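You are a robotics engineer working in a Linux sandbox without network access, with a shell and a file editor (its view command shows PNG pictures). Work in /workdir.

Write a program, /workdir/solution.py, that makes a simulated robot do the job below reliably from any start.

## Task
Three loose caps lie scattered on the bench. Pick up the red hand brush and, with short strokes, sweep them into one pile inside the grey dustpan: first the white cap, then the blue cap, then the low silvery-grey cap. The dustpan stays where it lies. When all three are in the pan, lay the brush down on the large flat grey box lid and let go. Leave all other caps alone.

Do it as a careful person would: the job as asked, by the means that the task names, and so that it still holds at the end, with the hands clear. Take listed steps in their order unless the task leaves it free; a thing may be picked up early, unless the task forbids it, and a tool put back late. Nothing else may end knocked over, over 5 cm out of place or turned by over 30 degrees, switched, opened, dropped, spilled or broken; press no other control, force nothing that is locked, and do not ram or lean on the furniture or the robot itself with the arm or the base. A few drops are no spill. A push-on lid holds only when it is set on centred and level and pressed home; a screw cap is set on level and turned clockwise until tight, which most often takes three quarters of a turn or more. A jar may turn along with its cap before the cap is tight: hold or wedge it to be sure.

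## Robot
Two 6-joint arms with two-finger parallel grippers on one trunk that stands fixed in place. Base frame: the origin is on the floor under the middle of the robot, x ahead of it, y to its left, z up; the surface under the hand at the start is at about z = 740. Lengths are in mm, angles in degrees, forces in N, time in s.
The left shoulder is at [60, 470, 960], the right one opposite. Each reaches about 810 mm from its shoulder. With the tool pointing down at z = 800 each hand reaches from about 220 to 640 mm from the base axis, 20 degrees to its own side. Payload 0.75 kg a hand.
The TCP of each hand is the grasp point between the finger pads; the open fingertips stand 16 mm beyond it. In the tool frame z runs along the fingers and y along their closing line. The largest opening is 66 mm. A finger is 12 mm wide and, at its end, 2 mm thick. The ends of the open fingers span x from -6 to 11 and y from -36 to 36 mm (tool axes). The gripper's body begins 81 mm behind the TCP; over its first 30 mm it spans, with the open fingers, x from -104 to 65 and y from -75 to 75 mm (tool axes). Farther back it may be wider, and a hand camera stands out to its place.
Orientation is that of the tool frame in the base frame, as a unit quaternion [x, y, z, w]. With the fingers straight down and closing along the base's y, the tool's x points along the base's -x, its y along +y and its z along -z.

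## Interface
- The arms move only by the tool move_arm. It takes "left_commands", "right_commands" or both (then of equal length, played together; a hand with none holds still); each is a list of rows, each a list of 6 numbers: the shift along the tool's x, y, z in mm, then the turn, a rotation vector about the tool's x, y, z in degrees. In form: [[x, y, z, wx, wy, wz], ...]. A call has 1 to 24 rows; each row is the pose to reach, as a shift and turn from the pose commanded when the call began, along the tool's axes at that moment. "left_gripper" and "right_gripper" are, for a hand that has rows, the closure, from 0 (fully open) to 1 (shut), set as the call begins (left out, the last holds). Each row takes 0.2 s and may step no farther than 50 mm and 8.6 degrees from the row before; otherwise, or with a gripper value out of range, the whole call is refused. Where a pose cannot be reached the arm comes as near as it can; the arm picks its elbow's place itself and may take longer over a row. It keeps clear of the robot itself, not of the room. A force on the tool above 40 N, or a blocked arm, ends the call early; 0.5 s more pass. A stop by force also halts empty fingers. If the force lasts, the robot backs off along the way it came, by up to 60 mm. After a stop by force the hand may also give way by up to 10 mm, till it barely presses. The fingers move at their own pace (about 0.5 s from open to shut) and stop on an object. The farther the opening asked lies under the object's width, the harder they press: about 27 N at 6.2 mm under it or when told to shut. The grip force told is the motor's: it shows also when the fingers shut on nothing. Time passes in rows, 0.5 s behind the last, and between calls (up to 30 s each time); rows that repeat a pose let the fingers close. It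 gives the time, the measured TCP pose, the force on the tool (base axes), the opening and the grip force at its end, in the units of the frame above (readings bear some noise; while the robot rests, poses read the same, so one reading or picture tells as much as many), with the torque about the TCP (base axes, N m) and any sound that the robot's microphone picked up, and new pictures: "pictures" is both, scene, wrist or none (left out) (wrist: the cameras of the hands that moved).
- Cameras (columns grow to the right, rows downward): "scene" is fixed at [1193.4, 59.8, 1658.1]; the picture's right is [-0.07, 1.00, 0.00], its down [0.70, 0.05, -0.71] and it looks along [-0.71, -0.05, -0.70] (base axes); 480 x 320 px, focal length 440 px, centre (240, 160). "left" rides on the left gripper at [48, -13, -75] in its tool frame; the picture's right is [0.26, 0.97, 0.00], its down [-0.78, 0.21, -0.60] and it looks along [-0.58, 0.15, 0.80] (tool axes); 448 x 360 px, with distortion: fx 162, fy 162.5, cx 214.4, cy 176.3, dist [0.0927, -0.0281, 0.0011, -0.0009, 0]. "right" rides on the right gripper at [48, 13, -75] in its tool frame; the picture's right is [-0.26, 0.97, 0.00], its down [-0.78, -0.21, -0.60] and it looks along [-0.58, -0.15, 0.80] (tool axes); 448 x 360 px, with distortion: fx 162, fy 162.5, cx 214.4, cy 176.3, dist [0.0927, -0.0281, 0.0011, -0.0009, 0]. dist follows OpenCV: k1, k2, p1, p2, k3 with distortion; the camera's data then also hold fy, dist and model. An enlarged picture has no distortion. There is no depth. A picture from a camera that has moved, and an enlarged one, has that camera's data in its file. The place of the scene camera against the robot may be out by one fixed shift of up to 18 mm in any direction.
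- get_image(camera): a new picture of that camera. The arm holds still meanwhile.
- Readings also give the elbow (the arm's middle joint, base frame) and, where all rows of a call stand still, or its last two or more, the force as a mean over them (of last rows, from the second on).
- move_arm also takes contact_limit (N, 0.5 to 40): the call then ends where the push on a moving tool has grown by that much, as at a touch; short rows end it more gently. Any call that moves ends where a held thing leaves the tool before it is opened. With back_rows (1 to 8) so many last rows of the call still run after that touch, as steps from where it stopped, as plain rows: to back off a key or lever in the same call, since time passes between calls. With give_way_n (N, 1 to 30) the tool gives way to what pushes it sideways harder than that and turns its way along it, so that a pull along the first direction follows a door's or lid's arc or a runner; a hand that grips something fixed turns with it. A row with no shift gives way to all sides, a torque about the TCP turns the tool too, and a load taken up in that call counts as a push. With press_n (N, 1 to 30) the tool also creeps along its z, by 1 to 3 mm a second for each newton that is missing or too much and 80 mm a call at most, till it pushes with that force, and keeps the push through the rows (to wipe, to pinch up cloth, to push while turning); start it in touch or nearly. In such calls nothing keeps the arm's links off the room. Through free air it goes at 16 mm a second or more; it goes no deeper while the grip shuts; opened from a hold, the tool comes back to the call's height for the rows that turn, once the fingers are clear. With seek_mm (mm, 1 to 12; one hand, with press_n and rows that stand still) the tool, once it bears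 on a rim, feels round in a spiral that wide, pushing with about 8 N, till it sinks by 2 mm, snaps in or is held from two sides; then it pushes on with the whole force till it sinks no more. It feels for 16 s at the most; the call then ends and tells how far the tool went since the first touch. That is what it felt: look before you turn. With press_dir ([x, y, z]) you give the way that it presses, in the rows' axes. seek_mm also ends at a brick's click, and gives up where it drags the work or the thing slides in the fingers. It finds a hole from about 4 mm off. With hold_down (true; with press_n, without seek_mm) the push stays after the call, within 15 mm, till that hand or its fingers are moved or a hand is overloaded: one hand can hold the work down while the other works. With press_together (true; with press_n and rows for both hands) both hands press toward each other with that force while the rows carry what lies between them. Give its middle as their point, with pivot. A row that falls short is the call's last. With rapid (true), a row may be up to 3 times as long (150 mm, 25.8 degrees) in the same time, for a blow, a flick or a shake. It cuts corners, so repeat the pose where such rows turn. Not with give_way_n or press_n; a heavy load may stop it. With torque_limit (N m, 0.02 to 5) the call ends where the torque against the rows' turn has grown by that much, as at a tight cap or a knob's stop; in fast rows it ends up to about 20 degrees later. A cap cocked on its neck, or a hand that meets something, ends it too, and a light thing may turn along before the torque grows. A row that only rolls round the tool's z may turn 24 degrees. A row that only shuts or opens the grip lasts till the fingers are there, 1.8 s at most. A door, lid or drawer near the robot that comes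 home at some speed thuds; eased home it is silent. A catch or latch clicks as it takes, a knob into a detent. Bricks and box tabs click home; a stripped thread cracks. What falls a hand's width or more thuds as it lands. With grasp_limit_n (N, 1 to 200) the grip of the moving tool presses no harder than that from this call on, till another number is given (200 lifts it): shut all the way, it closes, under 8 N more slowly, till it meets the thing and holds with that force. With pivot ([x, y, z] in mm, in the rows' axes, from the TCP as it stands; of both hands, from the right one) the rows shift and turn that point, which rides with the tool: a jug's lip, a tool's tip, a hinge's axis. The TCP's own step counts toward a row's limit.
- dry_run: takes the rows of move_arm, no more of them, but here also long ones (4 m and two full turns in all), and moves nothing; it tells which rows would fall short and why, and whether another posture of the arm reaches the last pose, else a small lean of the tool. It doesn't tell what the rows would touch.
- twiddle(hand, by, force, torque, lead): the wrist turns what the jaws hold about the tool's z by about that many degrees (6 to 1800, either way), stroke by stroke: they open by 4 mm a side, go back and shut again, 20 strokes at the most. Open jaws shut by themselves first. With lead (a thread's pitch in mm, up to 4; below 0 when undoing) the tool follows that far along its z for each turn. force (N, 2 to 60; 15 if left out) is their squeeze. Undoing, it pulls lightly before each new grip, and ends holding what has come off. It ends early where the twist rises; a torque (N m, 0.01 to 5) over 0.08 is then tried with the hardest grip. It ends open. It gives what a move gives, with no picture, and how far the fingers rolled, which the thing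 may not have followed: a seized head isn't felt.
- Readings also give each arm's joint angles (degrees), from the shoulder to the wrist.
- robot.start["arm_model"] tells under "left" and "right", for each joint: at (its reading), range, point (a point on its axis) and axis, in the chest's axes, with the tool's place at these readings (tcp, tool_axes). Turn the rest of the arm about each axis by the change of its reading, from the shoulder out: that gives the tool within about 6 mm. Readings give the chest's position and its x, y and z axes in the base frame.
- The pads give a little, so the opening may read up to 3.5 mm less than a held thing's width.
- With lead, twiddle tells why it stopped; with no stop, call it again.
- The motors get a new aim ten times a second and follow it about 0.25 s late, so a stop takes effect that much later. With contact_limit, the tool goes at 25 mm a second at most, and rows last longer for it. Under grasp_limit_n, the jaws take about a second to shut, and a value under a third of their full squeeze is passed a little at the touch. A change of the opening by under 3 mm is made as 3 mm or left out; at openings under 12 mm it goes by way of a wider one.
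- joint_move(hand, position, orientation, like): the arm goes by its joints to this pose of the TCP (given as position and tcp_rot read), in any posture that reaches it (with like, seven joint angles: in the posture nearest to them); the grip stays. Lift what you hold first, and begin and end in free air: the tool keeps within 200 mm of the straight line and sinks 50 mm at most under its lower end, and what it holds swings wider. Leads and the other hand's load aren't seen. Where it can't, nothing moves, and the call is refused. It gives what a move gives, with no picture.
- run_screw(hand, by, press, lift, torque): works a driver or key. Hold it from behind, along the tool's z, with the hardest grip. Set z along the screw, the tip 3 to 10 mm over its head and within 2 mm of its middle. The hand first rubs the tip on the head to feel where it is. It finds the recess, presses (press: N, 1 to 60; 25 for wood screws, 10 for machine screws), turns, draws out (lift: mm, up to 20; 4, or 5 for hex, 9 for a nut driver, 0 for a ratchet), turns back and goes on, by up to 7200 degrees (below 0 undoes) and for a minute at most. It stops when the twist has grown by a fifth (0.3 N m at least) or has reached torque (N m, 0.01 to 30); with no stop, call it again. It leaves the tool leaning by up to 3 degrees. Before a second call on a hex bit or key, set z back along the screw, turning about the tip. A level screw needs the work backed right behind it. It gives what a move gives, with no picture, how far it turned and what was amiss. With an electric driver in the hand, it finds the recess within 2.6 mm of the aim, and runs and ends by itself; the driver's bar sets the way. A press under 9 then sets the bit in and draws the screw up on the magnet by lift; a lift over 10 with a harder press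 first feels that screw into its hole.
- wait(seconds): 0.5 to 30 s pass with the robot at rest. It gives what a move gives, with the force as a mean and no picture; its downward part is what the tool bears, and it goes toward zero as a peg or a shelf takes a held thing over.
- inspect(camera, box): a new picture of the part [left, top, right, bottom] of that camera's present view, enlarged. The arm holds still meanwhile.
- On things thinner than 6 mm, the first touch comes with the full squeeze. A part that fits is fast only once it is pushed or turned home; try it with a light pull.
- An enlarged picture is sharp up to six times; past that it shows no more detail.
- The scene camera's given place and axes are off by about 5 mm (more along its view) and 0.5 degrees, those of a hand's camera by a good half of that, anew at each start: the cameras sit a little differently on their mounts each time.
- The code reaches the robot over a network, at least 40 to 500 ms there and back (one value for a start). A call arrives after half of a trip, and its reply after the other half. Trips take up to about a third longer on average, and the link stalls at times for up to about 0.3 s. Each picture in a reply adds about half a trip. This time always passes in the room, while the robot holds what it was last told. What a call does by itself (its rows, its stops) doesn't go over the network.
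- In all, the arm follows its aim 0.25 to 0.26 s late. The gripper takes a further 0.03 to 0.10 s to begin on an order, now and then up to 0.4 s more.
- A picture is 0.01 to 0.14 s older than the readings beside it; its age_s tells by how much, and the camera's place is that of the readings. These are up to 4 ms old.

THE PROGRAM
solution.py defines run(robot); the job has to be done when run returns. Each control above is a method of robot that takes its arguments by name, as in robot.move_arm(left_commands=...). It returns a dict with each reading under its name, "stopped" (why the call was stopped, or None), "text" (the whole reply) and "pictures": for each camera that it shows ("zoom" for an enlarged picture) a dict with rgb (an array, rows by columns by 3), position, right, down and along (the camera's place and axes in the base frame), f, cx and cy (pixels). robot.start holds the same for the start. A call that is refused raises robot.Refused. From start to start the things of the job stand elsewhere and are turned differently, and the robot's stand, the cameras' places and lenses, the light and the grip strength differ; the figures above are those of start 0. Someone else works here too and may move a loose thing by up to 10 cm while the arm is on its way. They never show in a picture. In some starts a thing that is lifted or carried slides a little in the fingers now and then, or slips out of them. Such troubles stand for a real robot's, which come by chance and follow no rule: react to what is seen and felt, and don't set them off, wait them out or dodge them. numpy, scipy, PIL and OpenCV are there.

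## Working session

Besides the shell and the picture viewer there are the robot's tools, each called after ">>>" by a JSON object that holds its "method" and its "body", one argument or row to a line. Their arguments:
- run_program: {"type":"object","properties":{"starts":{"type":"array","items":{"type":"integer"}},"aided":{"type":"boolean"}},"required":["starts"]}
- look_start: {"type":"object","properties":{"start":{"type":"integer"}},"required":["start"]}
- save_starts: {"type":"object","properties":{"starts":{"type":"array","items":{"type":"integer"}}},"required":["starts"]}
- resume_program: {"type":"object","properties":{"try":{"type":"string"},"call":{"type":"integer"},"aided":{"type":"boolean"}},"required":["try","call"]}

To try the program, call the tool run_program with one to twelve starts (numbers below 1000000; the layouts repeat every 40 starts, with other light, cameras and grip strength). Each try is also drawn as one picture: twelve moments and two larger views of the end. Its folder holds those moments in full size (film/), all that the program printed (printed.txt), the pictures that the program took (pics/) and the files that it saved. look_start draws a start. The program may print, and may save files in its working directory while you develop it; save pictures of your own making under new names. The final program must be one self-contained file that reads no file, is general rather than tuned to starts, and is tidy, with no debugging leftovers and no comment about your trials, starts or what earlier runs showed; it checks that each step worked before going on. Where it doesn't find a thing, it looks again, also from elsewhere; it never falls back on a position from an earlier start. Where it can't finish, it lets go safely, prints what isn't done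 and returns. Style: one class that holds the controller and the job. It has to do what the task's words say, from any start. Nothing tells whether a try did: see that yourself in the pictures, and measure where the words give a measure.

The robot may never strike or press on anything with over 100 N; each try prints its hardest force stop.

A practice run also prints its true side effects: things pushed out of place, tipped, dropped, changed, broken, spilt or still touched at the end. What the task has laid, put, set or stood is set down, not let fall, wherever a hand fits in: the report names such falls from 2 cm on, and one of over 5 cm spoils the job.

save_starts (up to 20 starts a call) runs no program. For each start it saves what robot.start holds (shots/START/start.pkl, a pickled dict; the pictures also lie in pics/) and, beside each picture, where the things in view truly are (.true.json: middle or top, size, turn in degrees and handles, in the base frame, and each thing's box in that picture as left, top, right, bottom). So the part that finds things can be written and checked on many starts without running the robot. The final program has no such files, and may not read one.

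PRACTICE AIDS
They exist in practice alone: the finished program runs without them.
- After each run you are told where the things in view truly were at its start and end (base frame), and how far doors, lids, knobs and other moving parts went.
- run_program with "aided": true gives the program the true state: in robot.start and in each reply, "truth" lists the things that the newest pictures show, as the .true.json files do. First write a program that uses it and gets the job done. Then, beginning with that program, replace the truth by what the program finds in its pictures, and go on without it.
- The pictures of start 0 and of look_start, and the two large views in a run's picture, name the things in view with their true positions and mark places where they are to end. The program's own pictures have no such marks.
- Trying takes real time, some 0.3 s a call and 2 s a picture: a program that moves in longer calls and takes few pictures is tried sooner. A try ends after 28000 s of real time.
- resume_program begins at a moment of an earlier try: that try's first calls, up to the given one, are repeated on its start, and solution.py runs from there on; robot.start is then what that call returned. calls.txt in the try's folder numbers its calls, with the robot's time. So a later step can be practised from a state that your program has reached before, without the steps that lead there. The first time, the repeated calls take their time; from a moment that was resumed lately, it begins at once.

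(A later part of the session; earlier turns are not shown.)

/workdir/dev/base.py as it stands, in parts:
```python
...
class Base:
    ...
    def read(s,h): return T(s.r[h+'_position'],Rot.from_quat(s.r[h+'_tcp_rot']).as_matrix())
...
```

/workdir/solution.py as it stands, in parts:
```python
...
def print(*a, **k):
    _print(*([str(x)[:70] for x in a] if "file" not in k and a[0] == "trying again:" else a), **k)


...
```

>>> {"method": "resume_program", "body": {
  "try": "104_start2044",
  "call": 182,
  "aided": true
}}

```text
start 2044: the program ran to its end; ended at 465 s after 3 calls; force stops 0; side effects: none; picture: runs/110_start2044/film.png
truly, at the start (base frame, mm): hand brush middle [379.0, -182.0, 779.0], turned 100.0 degrees; ribbed cap middle [526.0, -41.0, 753.0], turned 153.0 degrees; dustpan middle [573.0, 293.0, 772.0], turned 62.0 degrees; ribbed cap middle [400.0, 10.0, 753.0], turned -90.0 degrees; short-shot cap middle [264.0, 94.0, 748.0], turned 130.0 degrees; packing box lid middle [567.0, -292.0, 749.0], turned 87.0 degrees
truly, at the end (base frame, mm): hand brush middle [223.0, 237.0, 758.0], turned 91.0 degrees; dustpan middle [573.0, 293.0, 772.0], turned 62.0 degrees; ribbed cap middle [400.0, 10.0, 753.0], turned -90.0 degrees; short-shot cap middle [192.0, 27.0, 769.0], turned 88.0 degrees; packing box lid middle [567.0, -292.0, 749.0], turned 87.0 degrees; marker pen middle [490.0, -650.0, 749.0], turned -70.0 degrees; sponge middle [590.0, -640.0, 756.0]
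truly, parts that move: left bench drawer slides from 0 (shut) to 360 (open) mm: 0 at the start, 0 to 0 on the way, 0 at the end
FAILED ['RuntimeError: no hand reaches the brush']
```

```bash
cd /workdir; grep "@@\|STOP\|raised" runs/110_start2044/log.txt | cut -c1-130 | head -20
```

```text
[3 465s] find_brush @@ true tilt 90 yaw 91 centre z 18 handle z 18 in pan frame c[ 391. -284.] h[ 476. -262.] est r-90 p1 handle e
[3 465s] roll_over @@ False
[3 465s] plan_laying raised no hand reaches the brush
[3 465s] hang_and_lay raised no hand reaches the brush
```

```bash
cd /workdir; ./build.sh; cp -r src src_111; awk 'length>120' src/*.py; grep -n "open(\|pickle\|truth\|import " solution.py; python -m pyflakes solution.py 2>/dev/null; sed -n '/def roll_over/,/def hand_to/p' src/f_job.py
```

```text
1876 ../dev/main.py
12:from itertools import islice, permutations, product
13:from types import SimpleNamespace as Record
15:import cv2
16:import numpy as np
17:from scipy.spatial.transform import Rotation
    def roll_over(self, side):
        """Roll the brush from its side onto its back where it lies, if a hand has room for that."""
        for along, tilt, hand, facing in product((-80, -112), (0, 15, -15), SIDE, (1, -1)):
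            grips = rolling(along, side, facing, tilt * DEG)
            turns = np.ptp([inverse(hand, self.footprint() @ grip) for grip in grips], axis=0)
            if turns.max() < 150 * DEG and all(self.can_take(hand, grip, 44) for grip in grips[::7]):
                self.shove(hand, grips)
                return True
        return False

    def draw_clear(self, hand, grip):
        """Draw the brush toward a hand that has to lean to it, if there is room; lifted, it might roll out."""
        outline = [(x, 0, z) for x in range(-140, 141, 20) for z in (HANDLE_HEIGHT, 30, 5) if x >= 0 or z > 30]
        for length in (60, 45, 30):
            steps = np.linspace(0, length, 5)[:, None] * [0, -np.sign(grip[1, 2]), 0.05]
            track = apply(self.pose_of("brush"), outline) + steps[:, None] @ self.footprint()[:3, :3].T
            room = self.terrain(CAPS).outside[cells_at(track)]
            free = (room >= np.clip(room[0] - 3, 0, 12)).all() and self.edge_room(track[-1]).min() > 0
            if free and self.can_take(hand, shifted(grip, steps[-1]), 34):
                self.shove(hand, [shifted(grip, step) for step in steps])
                return True
        return False

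    def shove(self, hand, grips):
        """Take the handle and move it without lifting the brush, through these tool poses over its footprint."""
        start = self.clasp(hand, grips[0], WIDTH["left"], opening=44, run_in=25)
        self.holder, self.grip = hand, np.linalg.inv(self.pose_of("brush")) @ start
        try:
            self.move({hand: [self.footprint() @ grip for grip in grips]}, touching=True)
        finally:
            if self.holder:
                self.let_go(self.footprint(), 44, run_out=30)
        self.found.discard("brush")

    def way_down(self, hand, along, facing, flip):
        """A spot and a path on which to lay the hanging brush: as it lay before, or with flip -1 the other way up."""
        roll = self.state[SLOT["brush"]][5]
        side, standing = flip * round(np.sin(roll)), flip * np.cos(roll) > 0.5
        height, last_tilt = (HANDLE_HEIGHT + 4, 45) if standing else (22 if side else 17, 20)
        arc = [(rot_y(pitch) @ [along - TUFT_TIP, 0, height], tilt)
               for pitch, tilt in np.linspace((68, 45), (0, last_tilt), 16) * DEG]
        laying = [pinch(TUFT_TIP + at[0], at[2], flip * facing, tilt) for at, tilt in arc]
        uses = [rolling(-80, side, f, 0)[::7] if side else [pinch(-112, 13, f, 0)] for f in (1, -1)]
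        near = self.footprint() @ frame([0, 0, 0], rot_z(np.pi * (flip < 0)))
        for use in [[GRIP[hand]], [HEAD_GRIPS[0]]] if standing else uses:
            spot = self.free_spot([(hand, pose) for pose in laying[::15] + use], near, 80 if side else 40)
            if spot is not None:
                return [Record(hanging=pinch(along, HANDLE_HEIGHT, flip * facing, 90 * DEG), spot=spot,
                               opening=66 if standing else 44, path=[spot @ pose for pose in laying])]
        return []

    def plan_laying(self):
        """A hand, its pinch on the handle of the brush as it lies, and the ways to lay it down, the best first."""
        roll = self.state[SLOT["brush"]][5]
        z = 15 if round(np.sin(roll)) else 13 if roll else HANDLE_HEIGHT - 3
        leans, tilting = (0, 25, -25, 40, -40), ((0, 20, 35, 48, -20), (-35,))  # at the last it may touch the head
        for tilts, lean, along, hand, facing in product(tilting, leans, (-112, -80, -128), SIDE, (1, -1)):
            grips = [pinch(along, z + abs(lean) / 7, facing, tilt * DEG, lean * DEG) for tilt in tilts]
            grip = next((grip for grip in grips if self.can_take(hand, grip, 34)), None)
            if grip is None:
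                continue
            flips = roll and along < -100  # only a short butt swings through between the fingers
            ways = self.way_down(hand, along, facing, -1 if flips else 1)
            if ways:
                ways += self.way_down(hand, along, facing, 1) if flips else []
                return Record(hand=hand, grip=grip, leans=bool(lean), upright=pinch(along, z, facing, 0), ways=ways)
        raise RuntimeError("no hand reaches the brush")

    def hang_and_lay(self):
        """Lift the brush by its handle, so that it hangs, and lay it down where there is room, off its back if it can.

        If it jams in the fingers, the other way is tried; at the last, only its tip is set down.
        """
        plan = self.plan_laying()
        if plan.leans and self.draw_clear(plan.hand, plan.grip):
            return
        hand, ways = plan.hand, (3 * plan.ways)[:3]
        ways.append(Record(**{**vars(ways[0]), "path": ways[0].path[:2]}))
        force = 200 if plan.leans else SOFT_GRIP  # a hard grip turns the handle's faces to the pads
        start = self.clasp(hand, plan.grip, WIDTH["left"], 44, force, run_in=25 * abs(plan.grip[2, 1]))
        if plan.leans:
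            self.set_grip(hand, 0, SOFT_GRIP)
        self.holder, upright = hand, self.footprint() @ plan.upright

        def carry():
            down = ways.pop(0)
            self.grip, reach = down.hanging, np.clip(norm(wrist(hand, start)), 380, 480)
            self.move({hand: self.flight(hand, with_wrist(hand, upright, reach, 0))})
            self.set_grip(hand, 0)
            self.fly(hand, down.path[0])
            self.move({hand: self.descent(hand, down.path[0]) + down.path}, touching=True)
            self.let_go(down.spot, down.opening)

        self.persist(carry, lambda: not self.holder, len(ways))
        self.found.discard("brush")

    def hand_to(self, hand, grips):
```

>>> {"method": "run_program", "body": {
  "starts": [1048,1049,1050,1051,1052,1053,1054,1055,1056,1057,1058,1059]
}}

```text
start 1048: the program ran to its end; ended at 515 s after 205 calls; force stops 0; side effects: none; picture: runs/111_start1048/film.png
truly, at the start (base frame, mm): hand brush middle [288.0, -254.0, 779.0], turned -80.0 degrees; ribbed cap middle [618.0, 60.0, 753.0], turned -141.0 degrees; dustpan middle [520.0, 330.0, 772.0], turned -120.0 degrees; ribbed cap middle [354.0, 56.0, 753.0], turned -39.0 degrees; short-shot cap middle [249.0, 148.0, 748.0], turned -145.0 degrees; packing box lid middle [537.0, -287.0, 749.0], turned -89.0 degrees
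truly, at the end (base frame, mm): hand brush middle [534.0, -272.0, 797.0], turned 107.0 degrees; ribbed cap middle [494.0, 315.0, 757.0], turned -144.0 degrees; dustpan middle [520.0, 330.0, 772.0], turned -120.0 degrees; ribbed cap middle [510.0, 255.0, 757.0], turned -63.0 degrees; short-shot cap middle [456.0, 274.0, 753.0], turned -159.0 degrees; packing box lid middle [537.0, -287.0, 749.0], turned -89.0 degrees; marker pen middle [440.0, -600.0, 749.0], turned -70.0 degrees; sponge middle [540.0, -590.0, 756.0]
truly, parts that move: mould release spray button slides from 0 (shut) to 3 (open) mm: -0 at the start, -0 to -0 on the way, -0 at the end; mould cleaner spray button slides from 0 (shut) to 3 (open) mm: -0 at the start, -0 to -0 on the way, -0 at the end; rust guard spray button slides from 0 (shut) to 3 (open) mm: -0 at the start, -0 to -0 on the way, -0 at the end
trying again: the brush isn't where it was

start 1049: the program ran to its end; ended at 554 s after 212 calls; force stops 0; side effects: none; picture: runs/111_start1049/film.png
truly, at the start (base frame, mm): hand brush middle [307.0, -247.0, 779.0], turned 63.0 degrees; ribbed cap middle [596.0, -68.0, 753.0], turned -67.0 degrees; dustpan middle [627.0, 234.0, 772.0], turned 171.0 degrees; ribbed cap middle [411.0, -36.0, 753.0], turned -29.0 degrees; short-shot cap middle [246.0, 30.0, 748.0], turned -53.0 degrees; packing box lid middle [590.0, -340.0, 749.0], turned -90.0 degrees
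truly, at the end (base frame, mm): hand brush middle [587.0, -331.0, 797.0], turned 105.0 degrees; ribbed cap middle [600.0, 246.0, 757.0], turned -72.0 degrees; dustpan middle [628.0, 234.0, 772.0], turned 171.0 degrees; ribbed cap middle [589.0, 190.0, 757.0], turned -49.0 degrees; short-shot cap middle [540.0, 220.0, 753.0], turned -36.0 degrees; packing box lid middle [590.0, -340.0, 749.0], turned -90.0 degrees; marker pen middle [490.0, -700.0, 749.0], turned -70.0 degrees
truly, parts that move: mould cleaner spray button slides from 0 (shut) to 3 (open) mm: -0 at the start, -0 to -0 on the way, -0 at the end; left bench drawer slides from 0 (shut) to 360 (open) mm: 0 at the start, 0 to 0 on the way, 0 at the end; mould release spray button slides from 0 (shut) to 3 (open) mm: -0 at the start, -0 to -0 on the way, -0 at the end; power off button slides from 0 (shut) to 3 (open) mm: -0 at the start, -0 to -0 on the way, -0 at the end

start 1050: the program ran to its end; ended at 141 s after 56 calls; force stops 0; side effects: none; picture: runs/111_start1050/film.png
truly, at the start (base frame, mm): hand brush middle [436.0, -242.0, 779.0], turned 73.0 degrees; ribbed cap middle [593.0, 33.0, 753.0], turned -36.0 degrees; dustpan middle [640.0, 319.0, 772.0], turned 59.0 degrees; ribbed cap middle [450.0, 10.0, 753.0], turned -90.0 degrees; short-shot cap middle [345.0, 107.0, 748.0], turned 154.0 degrees; packing box lid middle [640.0, -290.0, 749.0], turned -90.0 degrees
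truly, at the end (base frame, mm): hand brush middle [425.0, 246.0, 779.0], turned 106.0 degrees; ribbed cap middle [593.0, 33.0, 753.0], turned -36.0 degrees; dustpan middle [640.0, 319.0, 772.0], turned 59.0 degrees; ribbed cap middle [450.0, 10.0, 753.0], turned -90.0 degrees; short-shot cap middle [345.0, 107.0, 748.0], turned 154.0 degrees; packing box lid middle [640.0, -290.0, 749.0], turned -90.0 degrees; marker pen middle [540.0, -650.0, 749.0], turned -70.0 degrees
truly, parts that move: left bench drawer slides from 0 (shut) to 360 (open) mm: 0 at the start, 0 to 0 on the way, 0 at the end; right bench drawer slides from 0 (shut) to 360 (open) mm: 0 at the start, 0 to 0 on the way, 0 at the end; mould cleaner spray button slides from 0 (shut) to 3 (open) mm: -0 at the start, -0 to -0 on the way, -0 at the end
stopping: the brush can't take the white cap to the pan's mouth; not done: the white cap isn't in the pan, the blue cap isn't in the pan, the grey cap isn't in the pan, the brush isn't on the lid

start 1051: the program ran to its end; ended at 391 s after 144 calls; force stops 0; side effects: none; picture: runs/111_start1051/film.png
truly, at the start (base frame, mm): hand brush middle [297.0, -315.0, 779.0], turned 58.0 degrees; ribbed cap middle [551.0, -90.0, 753.0], turned -48.0 degrees; dustpan middle [575.0, 255.0, 772.0], turned -81.0 degrees; ribbed cap middle [350.0, -40.0, 753.0], turned -90.0 degrees; short-shot cap middle [252.0, 51.0, 748.0], turned 11.0 degrees; packing box lid middle [540.0, -340.0, 749.0], turned -90.0 degrees; mould cleaner spray button middle [800.0, -245.0, 929.0], slid to -0.0 (shut 0.0, open 3.0); spare wear plate middle [730.0, -370.0, 751.0], turned -90.0 degrees; mould cleaner spray can middle [800.0, -245.0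, 829.0], turned 175.0 degrees
truly, at the end (base frame, mm): hand brush middle [538.0, -337.0, 797.0], turned 105.0 degrees; ribbed cap middle [572.0, 236.0, 757.0], turned -12.0 degrees; dustpan middle [575.0, 255.0, 772.0], turned -81.0 degrees; ribbed cap middle [625.0, 208.0, 757.0], turned -96.0 degrees; short-shot cap middle [570.0, 179.0, 753.0], turned 17.0 degrees; packing box lid middle [540.0, -340.0, 749.0], turned -90.0 degrees; marker pen middle [440.0, -700.0, 749.0], turned -70.0 degrees; sponge middle [540.0, -690.0, 756.0]
truly, parts that move: mould cleaner spray button slides from 0 (shut) to 3 (open) mm: -0 at the start, -0 to -0 on the way, -0 at the end; mould release spray button slides from 0 (shut) to 3 (open) mm: -0 at the start, -0 to -0 on the way, -0 at the end; rust guard spray button slides from 0 (shut) to 3 (open) mm: -0 at the start, -0 to -0 on the way, -0 at the end

start 1052: the program ran to its end; ended at 426 s after 171 calls; force stops 0; side effects: none; picture: runs/111_start1052/film.png
truly, at the start (base frame, mm): hand brush middle [280.0, -231.0, 779.0], turned 87.0 degrees; ribbed cap middle [572.0, -49.0, 753.0], turned -113.0 degrees; dustpan middle [599.0, 289.0, 772.0], turned -129.0 degrees; ribbed cap middle [397.0, 16.0, 753.0], turned 35.0 degrees; short-shot cap middle [298.0, 108.0, 748.0], turned -88.0 degrees; packing box lid middle [557.0, -312.0, 749.0], turned -88.0 degrees
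truly, at the end (base frame, mm): hand brush middle [557.0, -303.0, 797.0], turned 110.0 degrees; ribbed cap middle [582.0, 267.0, 757.0], turned -116.0 degrees; dustpan middle [600.0, 290.0, 772.0], turned -129.0 degrees; ribbed cap middle [624.0, 226.0, 757.0], turned -6.0 degrees; short-shot cap middle [567.0, 212.0, 753.0], turned -136.0 degrees; packing box lid middle [557.0, -312.0, 749.0], turned -88.0 degrees; marker pen middle [490.0, -650.0, 749.0], turned -70.0 degrees; sponge middle [590.0, -640.0, 756.0]
truly, parts that move: right bench drawer slides from 0 (shut) to 360 (open) mm: 0 at the start, 0 to 0 on the way, 0 at the end; mould cleaner spray button slides from 0 (shut) to 3 (open) mm: -0 at the start, -0 to -0 on the way, -0 at the end; rust guard spray button slides from 0 (shut) to 3 (open) mm: -0 at the start, -0 to -0 on the way, -0 at the end

start 1053: the program ran to its end; ended at 590 s after 191 calls; force stops 0; side effects: none; picture: runs/111_start1053/film.png
truly, at the start (base frame, mm): hand brush middle [305.0, -335.0, 779.0], turned 44.0 degrees; ribbed cap middle [558.0, -62.0, 753.0], turned 141.0 degrees; dustpan middle [657.0, 264.0, 772.0], turned 101.0 degrees; ribbed cap middle [381.0, 7.0, 753.0], turned -102.0 degrees; short-shot cap middle [278.0, 104.0, 748.0], turned -67.0 degrees; packing box lid middle [565.0, -340.0, 749.0], turned -90.0 degrees
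truly, at the end (base frame, mm): hand brush middle [562.0, -338.0, 797.0], turned 106.0 degrees; ribbed cap middle [667.0, 281.0, 757.0], turned 159.0 degrees; dustpan middle [659.0, 259.0, 772.0], turned 102.0 degrees; ribbed cap middle [631.0, 325.0, 757.0], turned -139.0 degrees; short-shot cap middle [680.0, 354.0, 753.0], turned -5.0 degrees; packing box lid middle [565.0, -340.0, 749.0], turned -90.0 degrees; marker pen middle [490.0, -650.0, 749.0], turned -70.0 degrees; sponge middle [590.0, -640.0, 756.0]
truly, parts that move: right bench drawer slides from 0 (shut) to 360 (open) mm: 0 at the start, 0 to 0 on the way, 0 at the end; mould cleaner spray button slides from 0 (shut) to 3 (open) mm: -0 at the start, -0 to -0 on the way, -0 at the end; rust guard spray button slides from 0 (shut) to 3 (open) mm: -0 at the start, -0 to -0 on the way, -0 at the end

start 1054: the program ran to its end; ended at 531 s after 150 calls; force stops 0; side effects: none; picture: runs/111_start1054/film.png
truly, at the start (base frame, mm): hand brush middle [468.0, -232.0, 779.0], turned 86.0 degrees; ribbed cap middle [704.0, 195.0, 753.0], turned -164.0 degrees; dustpan middle [620.0, 456.0, 772.0], turned 171.0 degrees; ribbed cap middle [450.0, 160.0, 753.0], turned -90.0 degrees; short-shot cap middle [271.0, 232.0, 748.0], turned -119.0 degrees; packing box lid middle [640.0, -140.0, 749.0], turned -90.0 degrees; right bench drawer middle [383.0, -250.0, 616.0], slid to 0.0 (shut 0.0, open 360.0)
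truly, at the end (base frame, mm): hand brush middle [639.0, -138.0, 797.0], turned -118.0 degrees; ribbed cap middle [590.0, 470.0, 757.0], turned -173.0 degrees; dustpan middle [620.0, 456.0, 772.0], turned 171.0 degrees; ribbed cap middle [543.0, 437.0, 757.0], turned -93.0 degrees; short-shot cap middle [546.0, 507.0, 753.0], turned -96.0 degrees; packing box lid middle [640.0, -140.0, 749.0], turned -90.0 degrees; marker pen middle [540.0, -500.0, 749.0], turned -70.0 degrees
truly, parts that move: right bench drawer slides from 0 (shut) to 360 (open) mm: 0 at the start, 0 to 0 on the way, 0 at the end; mould release spray button slides from 0 (shut) to 3 (open) mm: -0 at the start, -0 to -0 on the way, -0 at the end; mould cleaner spray button slides from 0 (shut) to 3 (open) mm: -0 at the start, -0 to -0 on the way, -0 at the end; left bench drawer slides from 0 (shut) to 360 (open) mm: 0 at the start, 0 to 0 on the way, 0 at the end

start 1055: the program ran to its end; ended at 568 s after 210 calls; force stops 0; side effects: none; picture: runs/111_start1055/film.png
truly, at the start (base frame, mm): hand brush middle [277.0, -456.0, 779.0], turned 77.0 degrees; ribbed cap middle [618.0, -53.0, 753.0], turned -43.0 degrees; dustpan middle [593.0, 197.0, 772.0], turned 159.0 degrees; ribbed cap middle [413.0, -63.0, 753.0], turned -178.0 degrees; short-shot cap middle [346.0, 17.0, 748.0], turned -176.0 degrees; packing box lid middle [590.0, -390.0, 749.0], turned -90.0 degrees
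truly, at the end (base frame, mm): hand brush middle [591.0, -384.0, 797.0], turned 106.0 degrees; ribbed cap middle [563.0, 223.0, 757.0], turned -30.0 degrees; dustpan middle [593.0, 197.0, 772.0], turned 159.0 degrees; ribbed cap middle [534.0, 174.0, 757.0], turned -178.0 degrees; short-shot cap middle [502.0, 221.0, 753.0], turned 150.0 degrees; packing box lid middle [590.0, -390.0, 749.0], turned -90.0 degrees; marker pen middle [490.0, -750.0, 749.0], turned -70.0 degrees
truly, parts that move: mould cleaner spray button slides from 0 (shut) to 3 (open) mm: -0 at the start, -0 to -0 on the way, -0 at the end; right bench drawer slides from 0 (shut) to 360 (open) mm: 0 at the start, 0 to 0 on the way, 0 at the end; mould release spray button slides from 0 (shut) to 3 (open) mm: -0 at the start, -0 to -0 on the way, -0 at the end; power off button slides from 0 (shut) to 3 (open) mm: -0 at the start, -0 to -0 on the way, -0 at the end

start 1056: the program ran to its end; ended at 552 s after 210 calls; force stops 0; side effects: none; picture: runs/111_start1056/film.png
truly, at the start (base frame, mm): hand brush middle [307.0, -410.0, 779.0], turned 82.0 degrees; ribbed cap middle [571.0, -78.0, 753.0], turned 91.0 degrees; dustpan middle [655.0, 259.0, 772.0], turned -171.0 degrees; ribbed cap middle [383.0, -41.0, 753.0], turned -110.0 degrees; short-shot cap middle [253.0, 49.0, 748.0], turned 157.0 degrees; packing box lid middle [557.0, -316.0, 749.0], turned 93.0 degrees
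truly, at the end (base frame, mm): hand brush middle [555.0, -306.0, 797.0], turned 109.0 degrees; ribbed cap middle [622.0, 261.0, 757.0], turned 77.0 degrees; dustpan middle [656.0, 260.0, 772.0], turned -171.0 degrees; ribbed cap middle [614.0, 200.0, 757.0], turned -134.0 degrees; short-shot cap middle [569.0, 235.0, 753.0], turned 159.0 degrees; packing box lid middle [557.0, -316.0, 749.0], turned 93.0 degrees; marker pen middle [490.0, -700.0, 749.0], turned -70.0 degrees
truly, parts that move: mould cleaner spray button slides from 0 (shut) to 3 (open) mm: -0 at the start, -0 to -0 on the way, -0 at the end; right bench drawer slides from 0 (shut) to 360 (open) mm: 0 at the start, 0 to 0 on the way, 0 at the end; mould release spray button slides from 0 (shut) to 3 (open) mm: -0 at the start, -0 to -0 on the way, -0 at the end

start 1057: the program ran to its end; ended at 924 s after 319 calls; force stops 0; side effects: none; picture: runs/111_start1057/film.png
truly, at the start (base frame, mm): hand brush middle [341.0, -376.0, 779.0], turned 96.0 degrees; ribbed cap middle [604.0, -28.0, 753.0], turned 45.0 degrees; dustpan middle [507.0, 246.0, 772.0], turned 109.0 degrees; ribbed cap middle [354.0, -10.0, 753.0], turned 174.0 degrees; short-shot cap middle [280.0, 60.0, 748.0], turned -90.0 degrees; packing box lid middle [540.0, -340.0, 749.0], turned -90.0 degrees
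truly, at the end (base frame, mm): hand brush middle [537.0, -333.0, 797.0], turned 105.0 degrees; ribbed cap middle [514.0, 281.0, 757.0], turned 32.0 degrees; dustpan middle [507.0, 246.0, 772.0], turned 109.0 degrees; ribbed cap middle [448.0, 270.0, 757.0], turned 147.0 degrees; short-shot cap middle [474.0, 321.0, 753.0], turned -85.0 degrees; packing box lid middle [540.0, -340.0, 749.0], turned -90.0 degrees; marker pen middle [440.0, -700.0, 749.0], turned -70.0 degrees; sponge middle [540.0, -690.0, 756.0]
truly, parts that move: mould cleaner spray button slides from 0 (shut) to 3 (open) mm: -0 at the start, -0 to -0 on the way, -0 at the end; power off button slides from 0 (shut) to 3 (open) mm: -0 at the start, -0 to -0 on the way, -0 at the end; mould release spray button slides from 0 (shut) to 3 (open) mm: -0 at the start, -0 to -0 on the way, -0 at the end; rust guard spray button slides from 0 (shut) to 3 (open) mm: -0 at the start, -0 to -0 on the way, -0 at the end

start 1058: the program ran to its end; ended at 949 s after 275 calls; force stops 0; side effects: none; picture: runs/111_start1058/film.png
truly, at the start (base frame, mm): hand brush middle [246.0, -210.0, 779.0], turned 75.0 degrees; ribbed cap middle [566.0, -70.0, 753.0], turned -7.0 degrees; dustpan middle [548.0, 266.0, 772.0], turned 7.0 degrees; ribbed cap middle [354.0, 15.0, 753.0], turned 27.0 degrees; short-shot cap middle [281.0, 115.0, 748.0], turned 63.0 degrees; packing box lid middle [540.0, -290.0, 749.0], turned -90.0 degrees
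truly, at the end (base frame, mm): hand brush middle [541.0, -286.0, 797.0], turned 105.0 degrees; ribbed cap middle [584.0, 261.0, 757.0], turned -1.0 degrees; dustpan middle [547.0, 266.0, 772.0], turned 7.0 degrees; ribbed cap middle [606.0, 199.0, 757.0], turned 78.0 degrees; short-shot cap middle [639.0, 246.0, 753.0], turned 171.0 degrees; packing box lid middle [540.0, -290.0, 749.0], turned -90.0 degrees; marker pen middle [440.0, -650.0, 749.0], turned -70.0 degrees; sponge middle [540.0, -640.0, 756.0]
truly, parts that move: mould cleaner spray button slides from 0 (shut) to 3 (open) mm: -0 at the start, -0 to -0 on the way, -0 at the end; mould release spray button slides from 0 (shut) to 3 (open) mm: -0 at the start, -0 to -0 on the way, -0 at the end; rust guard spray button slides from 0 (shut) to 3 (open) mm: -0 at the start, -0 to -0 on the way, -0 at the end

start 1059: the program ran to its end; ended at 509 s after 194 calls; force stops 0; side effects: none; picture: runs/111_start1059/film.png
truly, at the start (base frame, mm): hand brush middle [307.0, -340.0, 779.0], turned 63.0 degrees; ribbed cap middle [592.0, -39.0, 753.0], turned -86.0 degrees; dustpan middle [634.0, 249.0, 772.0], turned 161.0 degrees; ribbed cap middle [384.0, -22.0, 753.0], turned 124.0 degrees; short-shot cap middle [275.0, 93.0, 748.0], turned 25.0 degrees; packing box lid middle [590.0, -290.0, 749.0], turned -90.0 degrees
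truly, at the end (base frame, mm): hand brush middle [584.0, -287.0, 797.0], turned 105.0 degrees; ribbed cap middle [610.0, 256.0, 757.0], turned -115.0 degrees; dustpan middle [637.0, 249.0, 772.0], turned 162.0 degrees; ribbed cap middle [583.0, 197.0, 757.0], turned 119.0 degrees; short-shot cap middle [546.0, 241.0, 753.0], turned -10.0 degrees; packing box lid middle [590.0, -290.0, 749.0], turned -90.0 degrees; marker pen middle [490.0, -650.0, 749.0], turned -70.0 degrees; sponge middle [590.0, -640.0, 756.0]
truly, parts that move: mould cleaner spray button slides from 0 (shut) to 3 (open) mm: -0 at the start, -0 to -0 on the way, -0 at the end; power off button slides from 0 (shut) to 3 (open) mm: -0 at the start, -0 to -0 on the way, -0 at the end; power on button slides from 0 (shut) to 3 (open) mm: -0 at the start, -0 to -0 on the way, -0 at the end
```

View /workdir/runs/111_start1050/film.png

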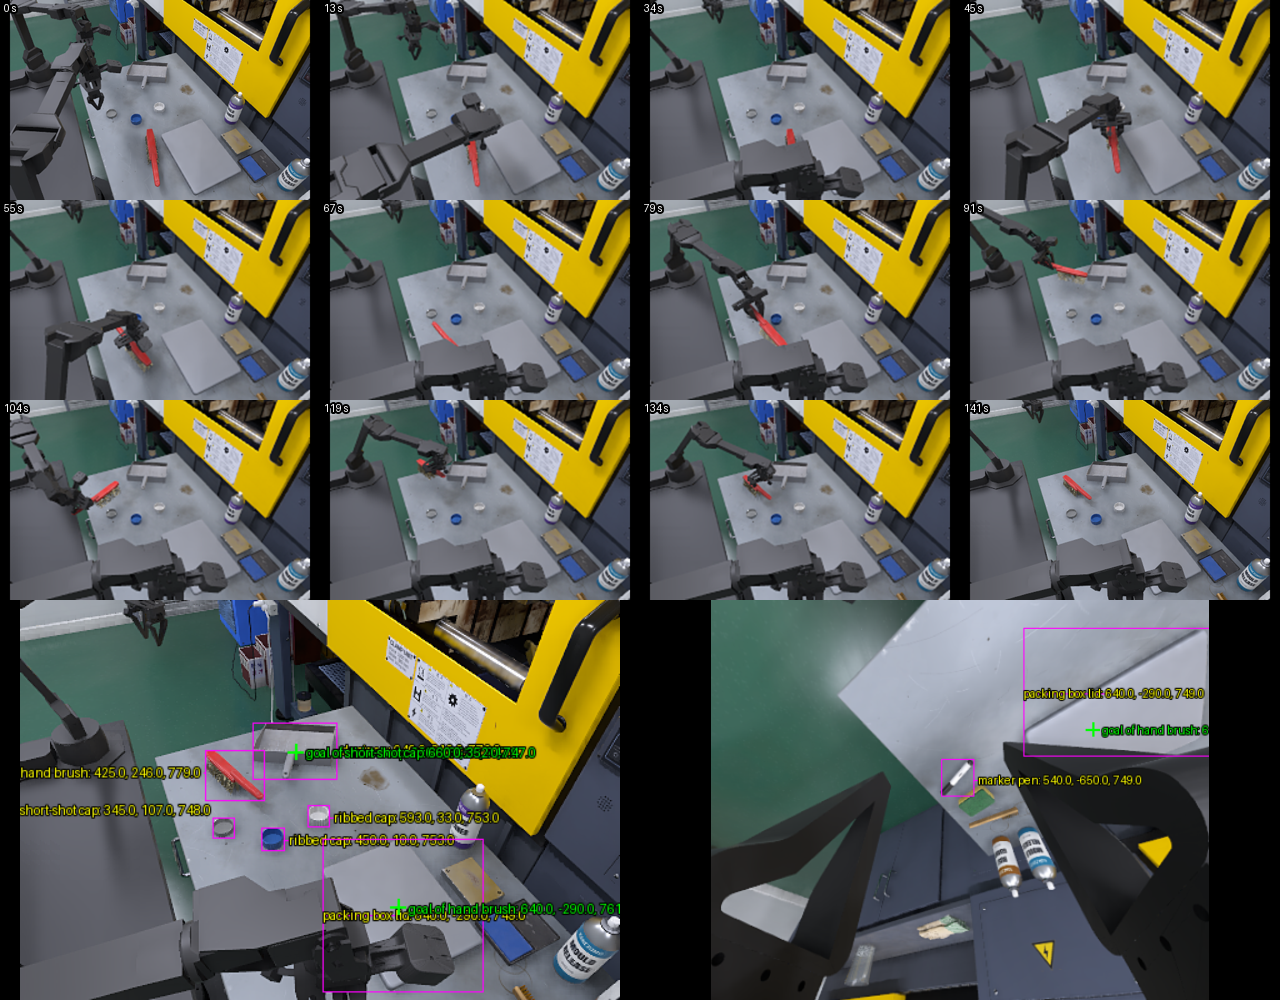

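View /workdir/runs/111_start1058/film.png

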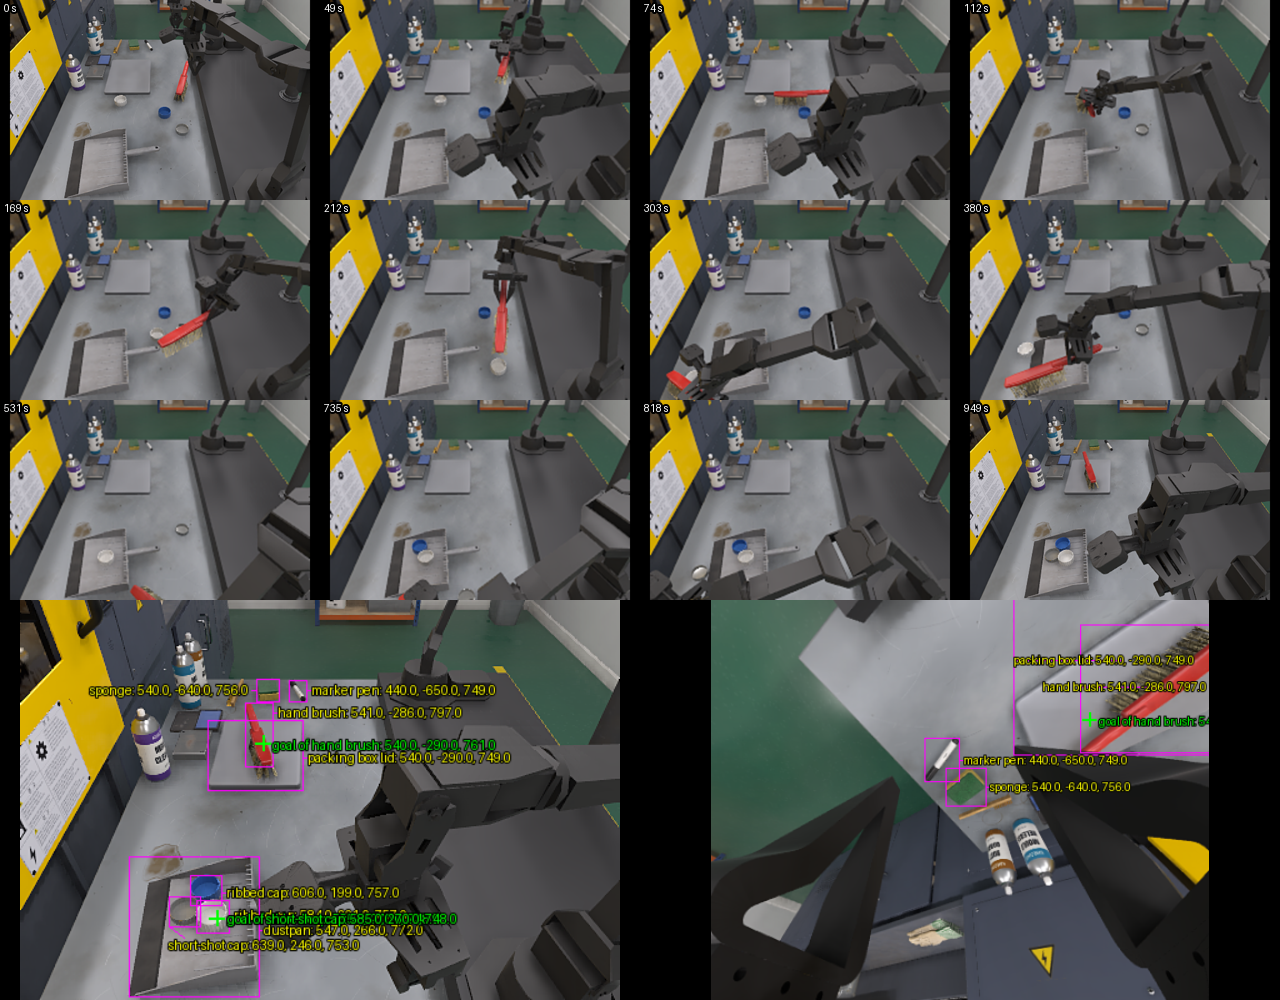

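```bash
cd /workdir; cp solution.py solution_111.py; cat dev/l10.py | head -60; cat dev/feas.py | head -50
```

```text
from offline import *
n=int(sys.argv[1]); s=setup(n); s.holder='left'; s.grip=GRIP['left']
land=s.terrain(['white']); r=s.chart('white',land); pan=s.pose_of('pan')
print('pan frame values; rows depth, cols side')
js=range(95+0,95+22)
print('     ',' '.join(f'{(j-95)*10:4d}' for j in js))
for i in range(95-12,95+14):
    w=apply(pan,[((i-95)*10,(j-95)*10,0) for j in js]); cr=s.cap_room(land,w*[1,1,0]+[0,0,BENCH],0)
    print(f'{(i-95)*10:5d}',' '.join((f'{r.values[i,j]:4.0f}' if r.values[i,j]<900 else ('   x' if c>0 else '   .')) for j,c in zip(js,cr)))
for loc in ((40,165),(0,160),(-30,140),(-40,110),(-40,90)):
    w=apply(pan,[(*loc,0)]); print(loc,w[0,:2],'dist',from_shoulder('left',w),'edge',s.edge_room(w))
    for turn in range(-180,180,30):
        room=s.brush_room(land,w,s.state[SLOT['pan']][3]+turn*DEG,26)[:,0]; h=room.argmax()
        print('   ',turn,round(float(room[h]),1),(HOLDS[h]/[1,1,DEG,DEG]).round(1),end=';')
    print()
import sys,json,glob,re,pickle
from main import *
np.set_printoptions(precision=1,suppress=True)
TRUE={**{n:898 for n in (3,8,11,17,18,20,21,32,35,36,39)},**{n:998 for n in (0,1,7,14,23,24,6)}}
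for n in map(int,sys.argv[1:]):
    t=json.load(open(f'/workdir/shots/{n}/pics/000_scene.true.json')); t=t if isinstance(t,list) else t['things']
    g=lambda k:[x for x in t if x['name']==k]
    pan=g('dustpan')[0]; lid=g('packing box lid')[0]; caps=sorted(g('ribbed cap'),key=lambda x:-x['centre'][0])+g('short-shot cap')
    logs=[f for f in sorted(glob.glob('/workdir/runs/0[678]*/log.txt')) if int(f.split('start')[1].split('/')[0])%40==n]
    b=[re.search(r'bench\[\s*(\d+)\s+(\d+)',open(f).read()) for f in logs]; b=[x for x in b if x]
    b=list(map(float,b[-1].groups())); o=[]
    for door in (2000,TRUE.get(n,948),TRUE.get(n,948)-20,895):
        s=Sweeper(Record(start=pickle.load(open(f'/workdir/shots/{n}/start.pkl','rb')))); a=pan['yaw']*DEG; s.doors=[door]
        s.state[SLOT['pan']]=[*(np.array(pan['centre'])+171.5*way(a))[:2],740,a+np.pi,0,0]
        s.state[SLOT['lid']]=[*lid['centre'][:2],740,lid['yaw']*DEG,0,0]; s.state[SLOT['bench']]=[*b,740,0,0,0]
        for k,c in zip(CAPS,caps): s.state[SLOT[k]]=[*c['centre'][:2],740,0,0,0]
        s.swept=['white']; s.state[SLOT['white']][:2]=apply(s.pose_of('pan'),(140,0,0))[:2]
        s.route=s.chart('blue',s.terrain(['blue'])); o.append(s.value_at(np.array([s.spot_of('blue')]))[0])
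    print(n,np.array(o),flush=True)
```

```bash
cd /workdir && cmp solution.py solution_111.py && echo same && python3 -c "
import ast
s=open('solution.py').read()
t=ast.parse(s)
print('classes:',[n.name for n in t.body if isinstance(n,ast.ClassDef)])
print('has run:',any(isinstance(n,ast.FunctionDef) and n.name=='run' for n in t.body))
print('lines:',s.count('\n'))
" && grep -nE "open\(|pickle|imread|imwrite|np\.load|np\.save|truth" solution.py; head -30 solution.py
```

```text
same
classes: ['Sweeper']
has run: True
lines: 1876
"""Sweep three caps into a dustpan with a hand brush, then lay the brush on the box lid.

The hand cameras keep a map of the bench in a Kalman filter, which also learns by how much the
joints differ from their readings. The left hand sweeps: after every stroke it looks at the cap
and plans the rest of the way anew, round the pan if its mouth faces away. The right hand fetches
the brush, brushes far caps within the left hand's reach, and lays the brush on the lid.

Lengths are in mm, angles in radians, poses are 4 x 4 matrices in the base frame. The brush's
frame has its origin on the bristle tips under its middle and x toward its head. The pan's frame
has its origin in the middle of the lip's edge and x into the pan.
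"""
from itertools import islice, permutations, product
from types import SimpleNamespace as Record

import cv2
import numpy as np
from scipy.spatial.transform import Rotation

DEG = np.pi / 180
ALL_ROUND = np.arange(0, 360, 4) * DEG

# The arms.
SIDE = {"left": 1.0, "right": -1.0}
UPPER_ARM, UPPER_BEND, FOREARM, HAND = np.hypot(59.55, 300), np.arctan2(59.55, 300), 300.0, 199.7
REACH, EASY_REACH, LEAST_RADIUS = 596.0, 520.0, 215.0  # of the wrist, from the shoulder
JOINT_LOW = np.array([-170, -100, 8, -100, 12, -162]) * DEG
JOINT_HIGH = np.array([170, 66, 170, 100, 122, 162]) * DEG
JOINT_STOPS = np.array([[-174, -103, 3, -174, -104, -174], [174, 69, 177, 174, 125, 174]]) * DEG
FRICTION = np.array([0.17, 0.58, 0.5, 0.2, 0.22, 0.24]) * DEG  # dead band of each joint
FRICTION_BY_LOAD = np.array([0, 0.075, 0, 0.05, 0.1, 0]) * DEG  # its growth for each N m
```

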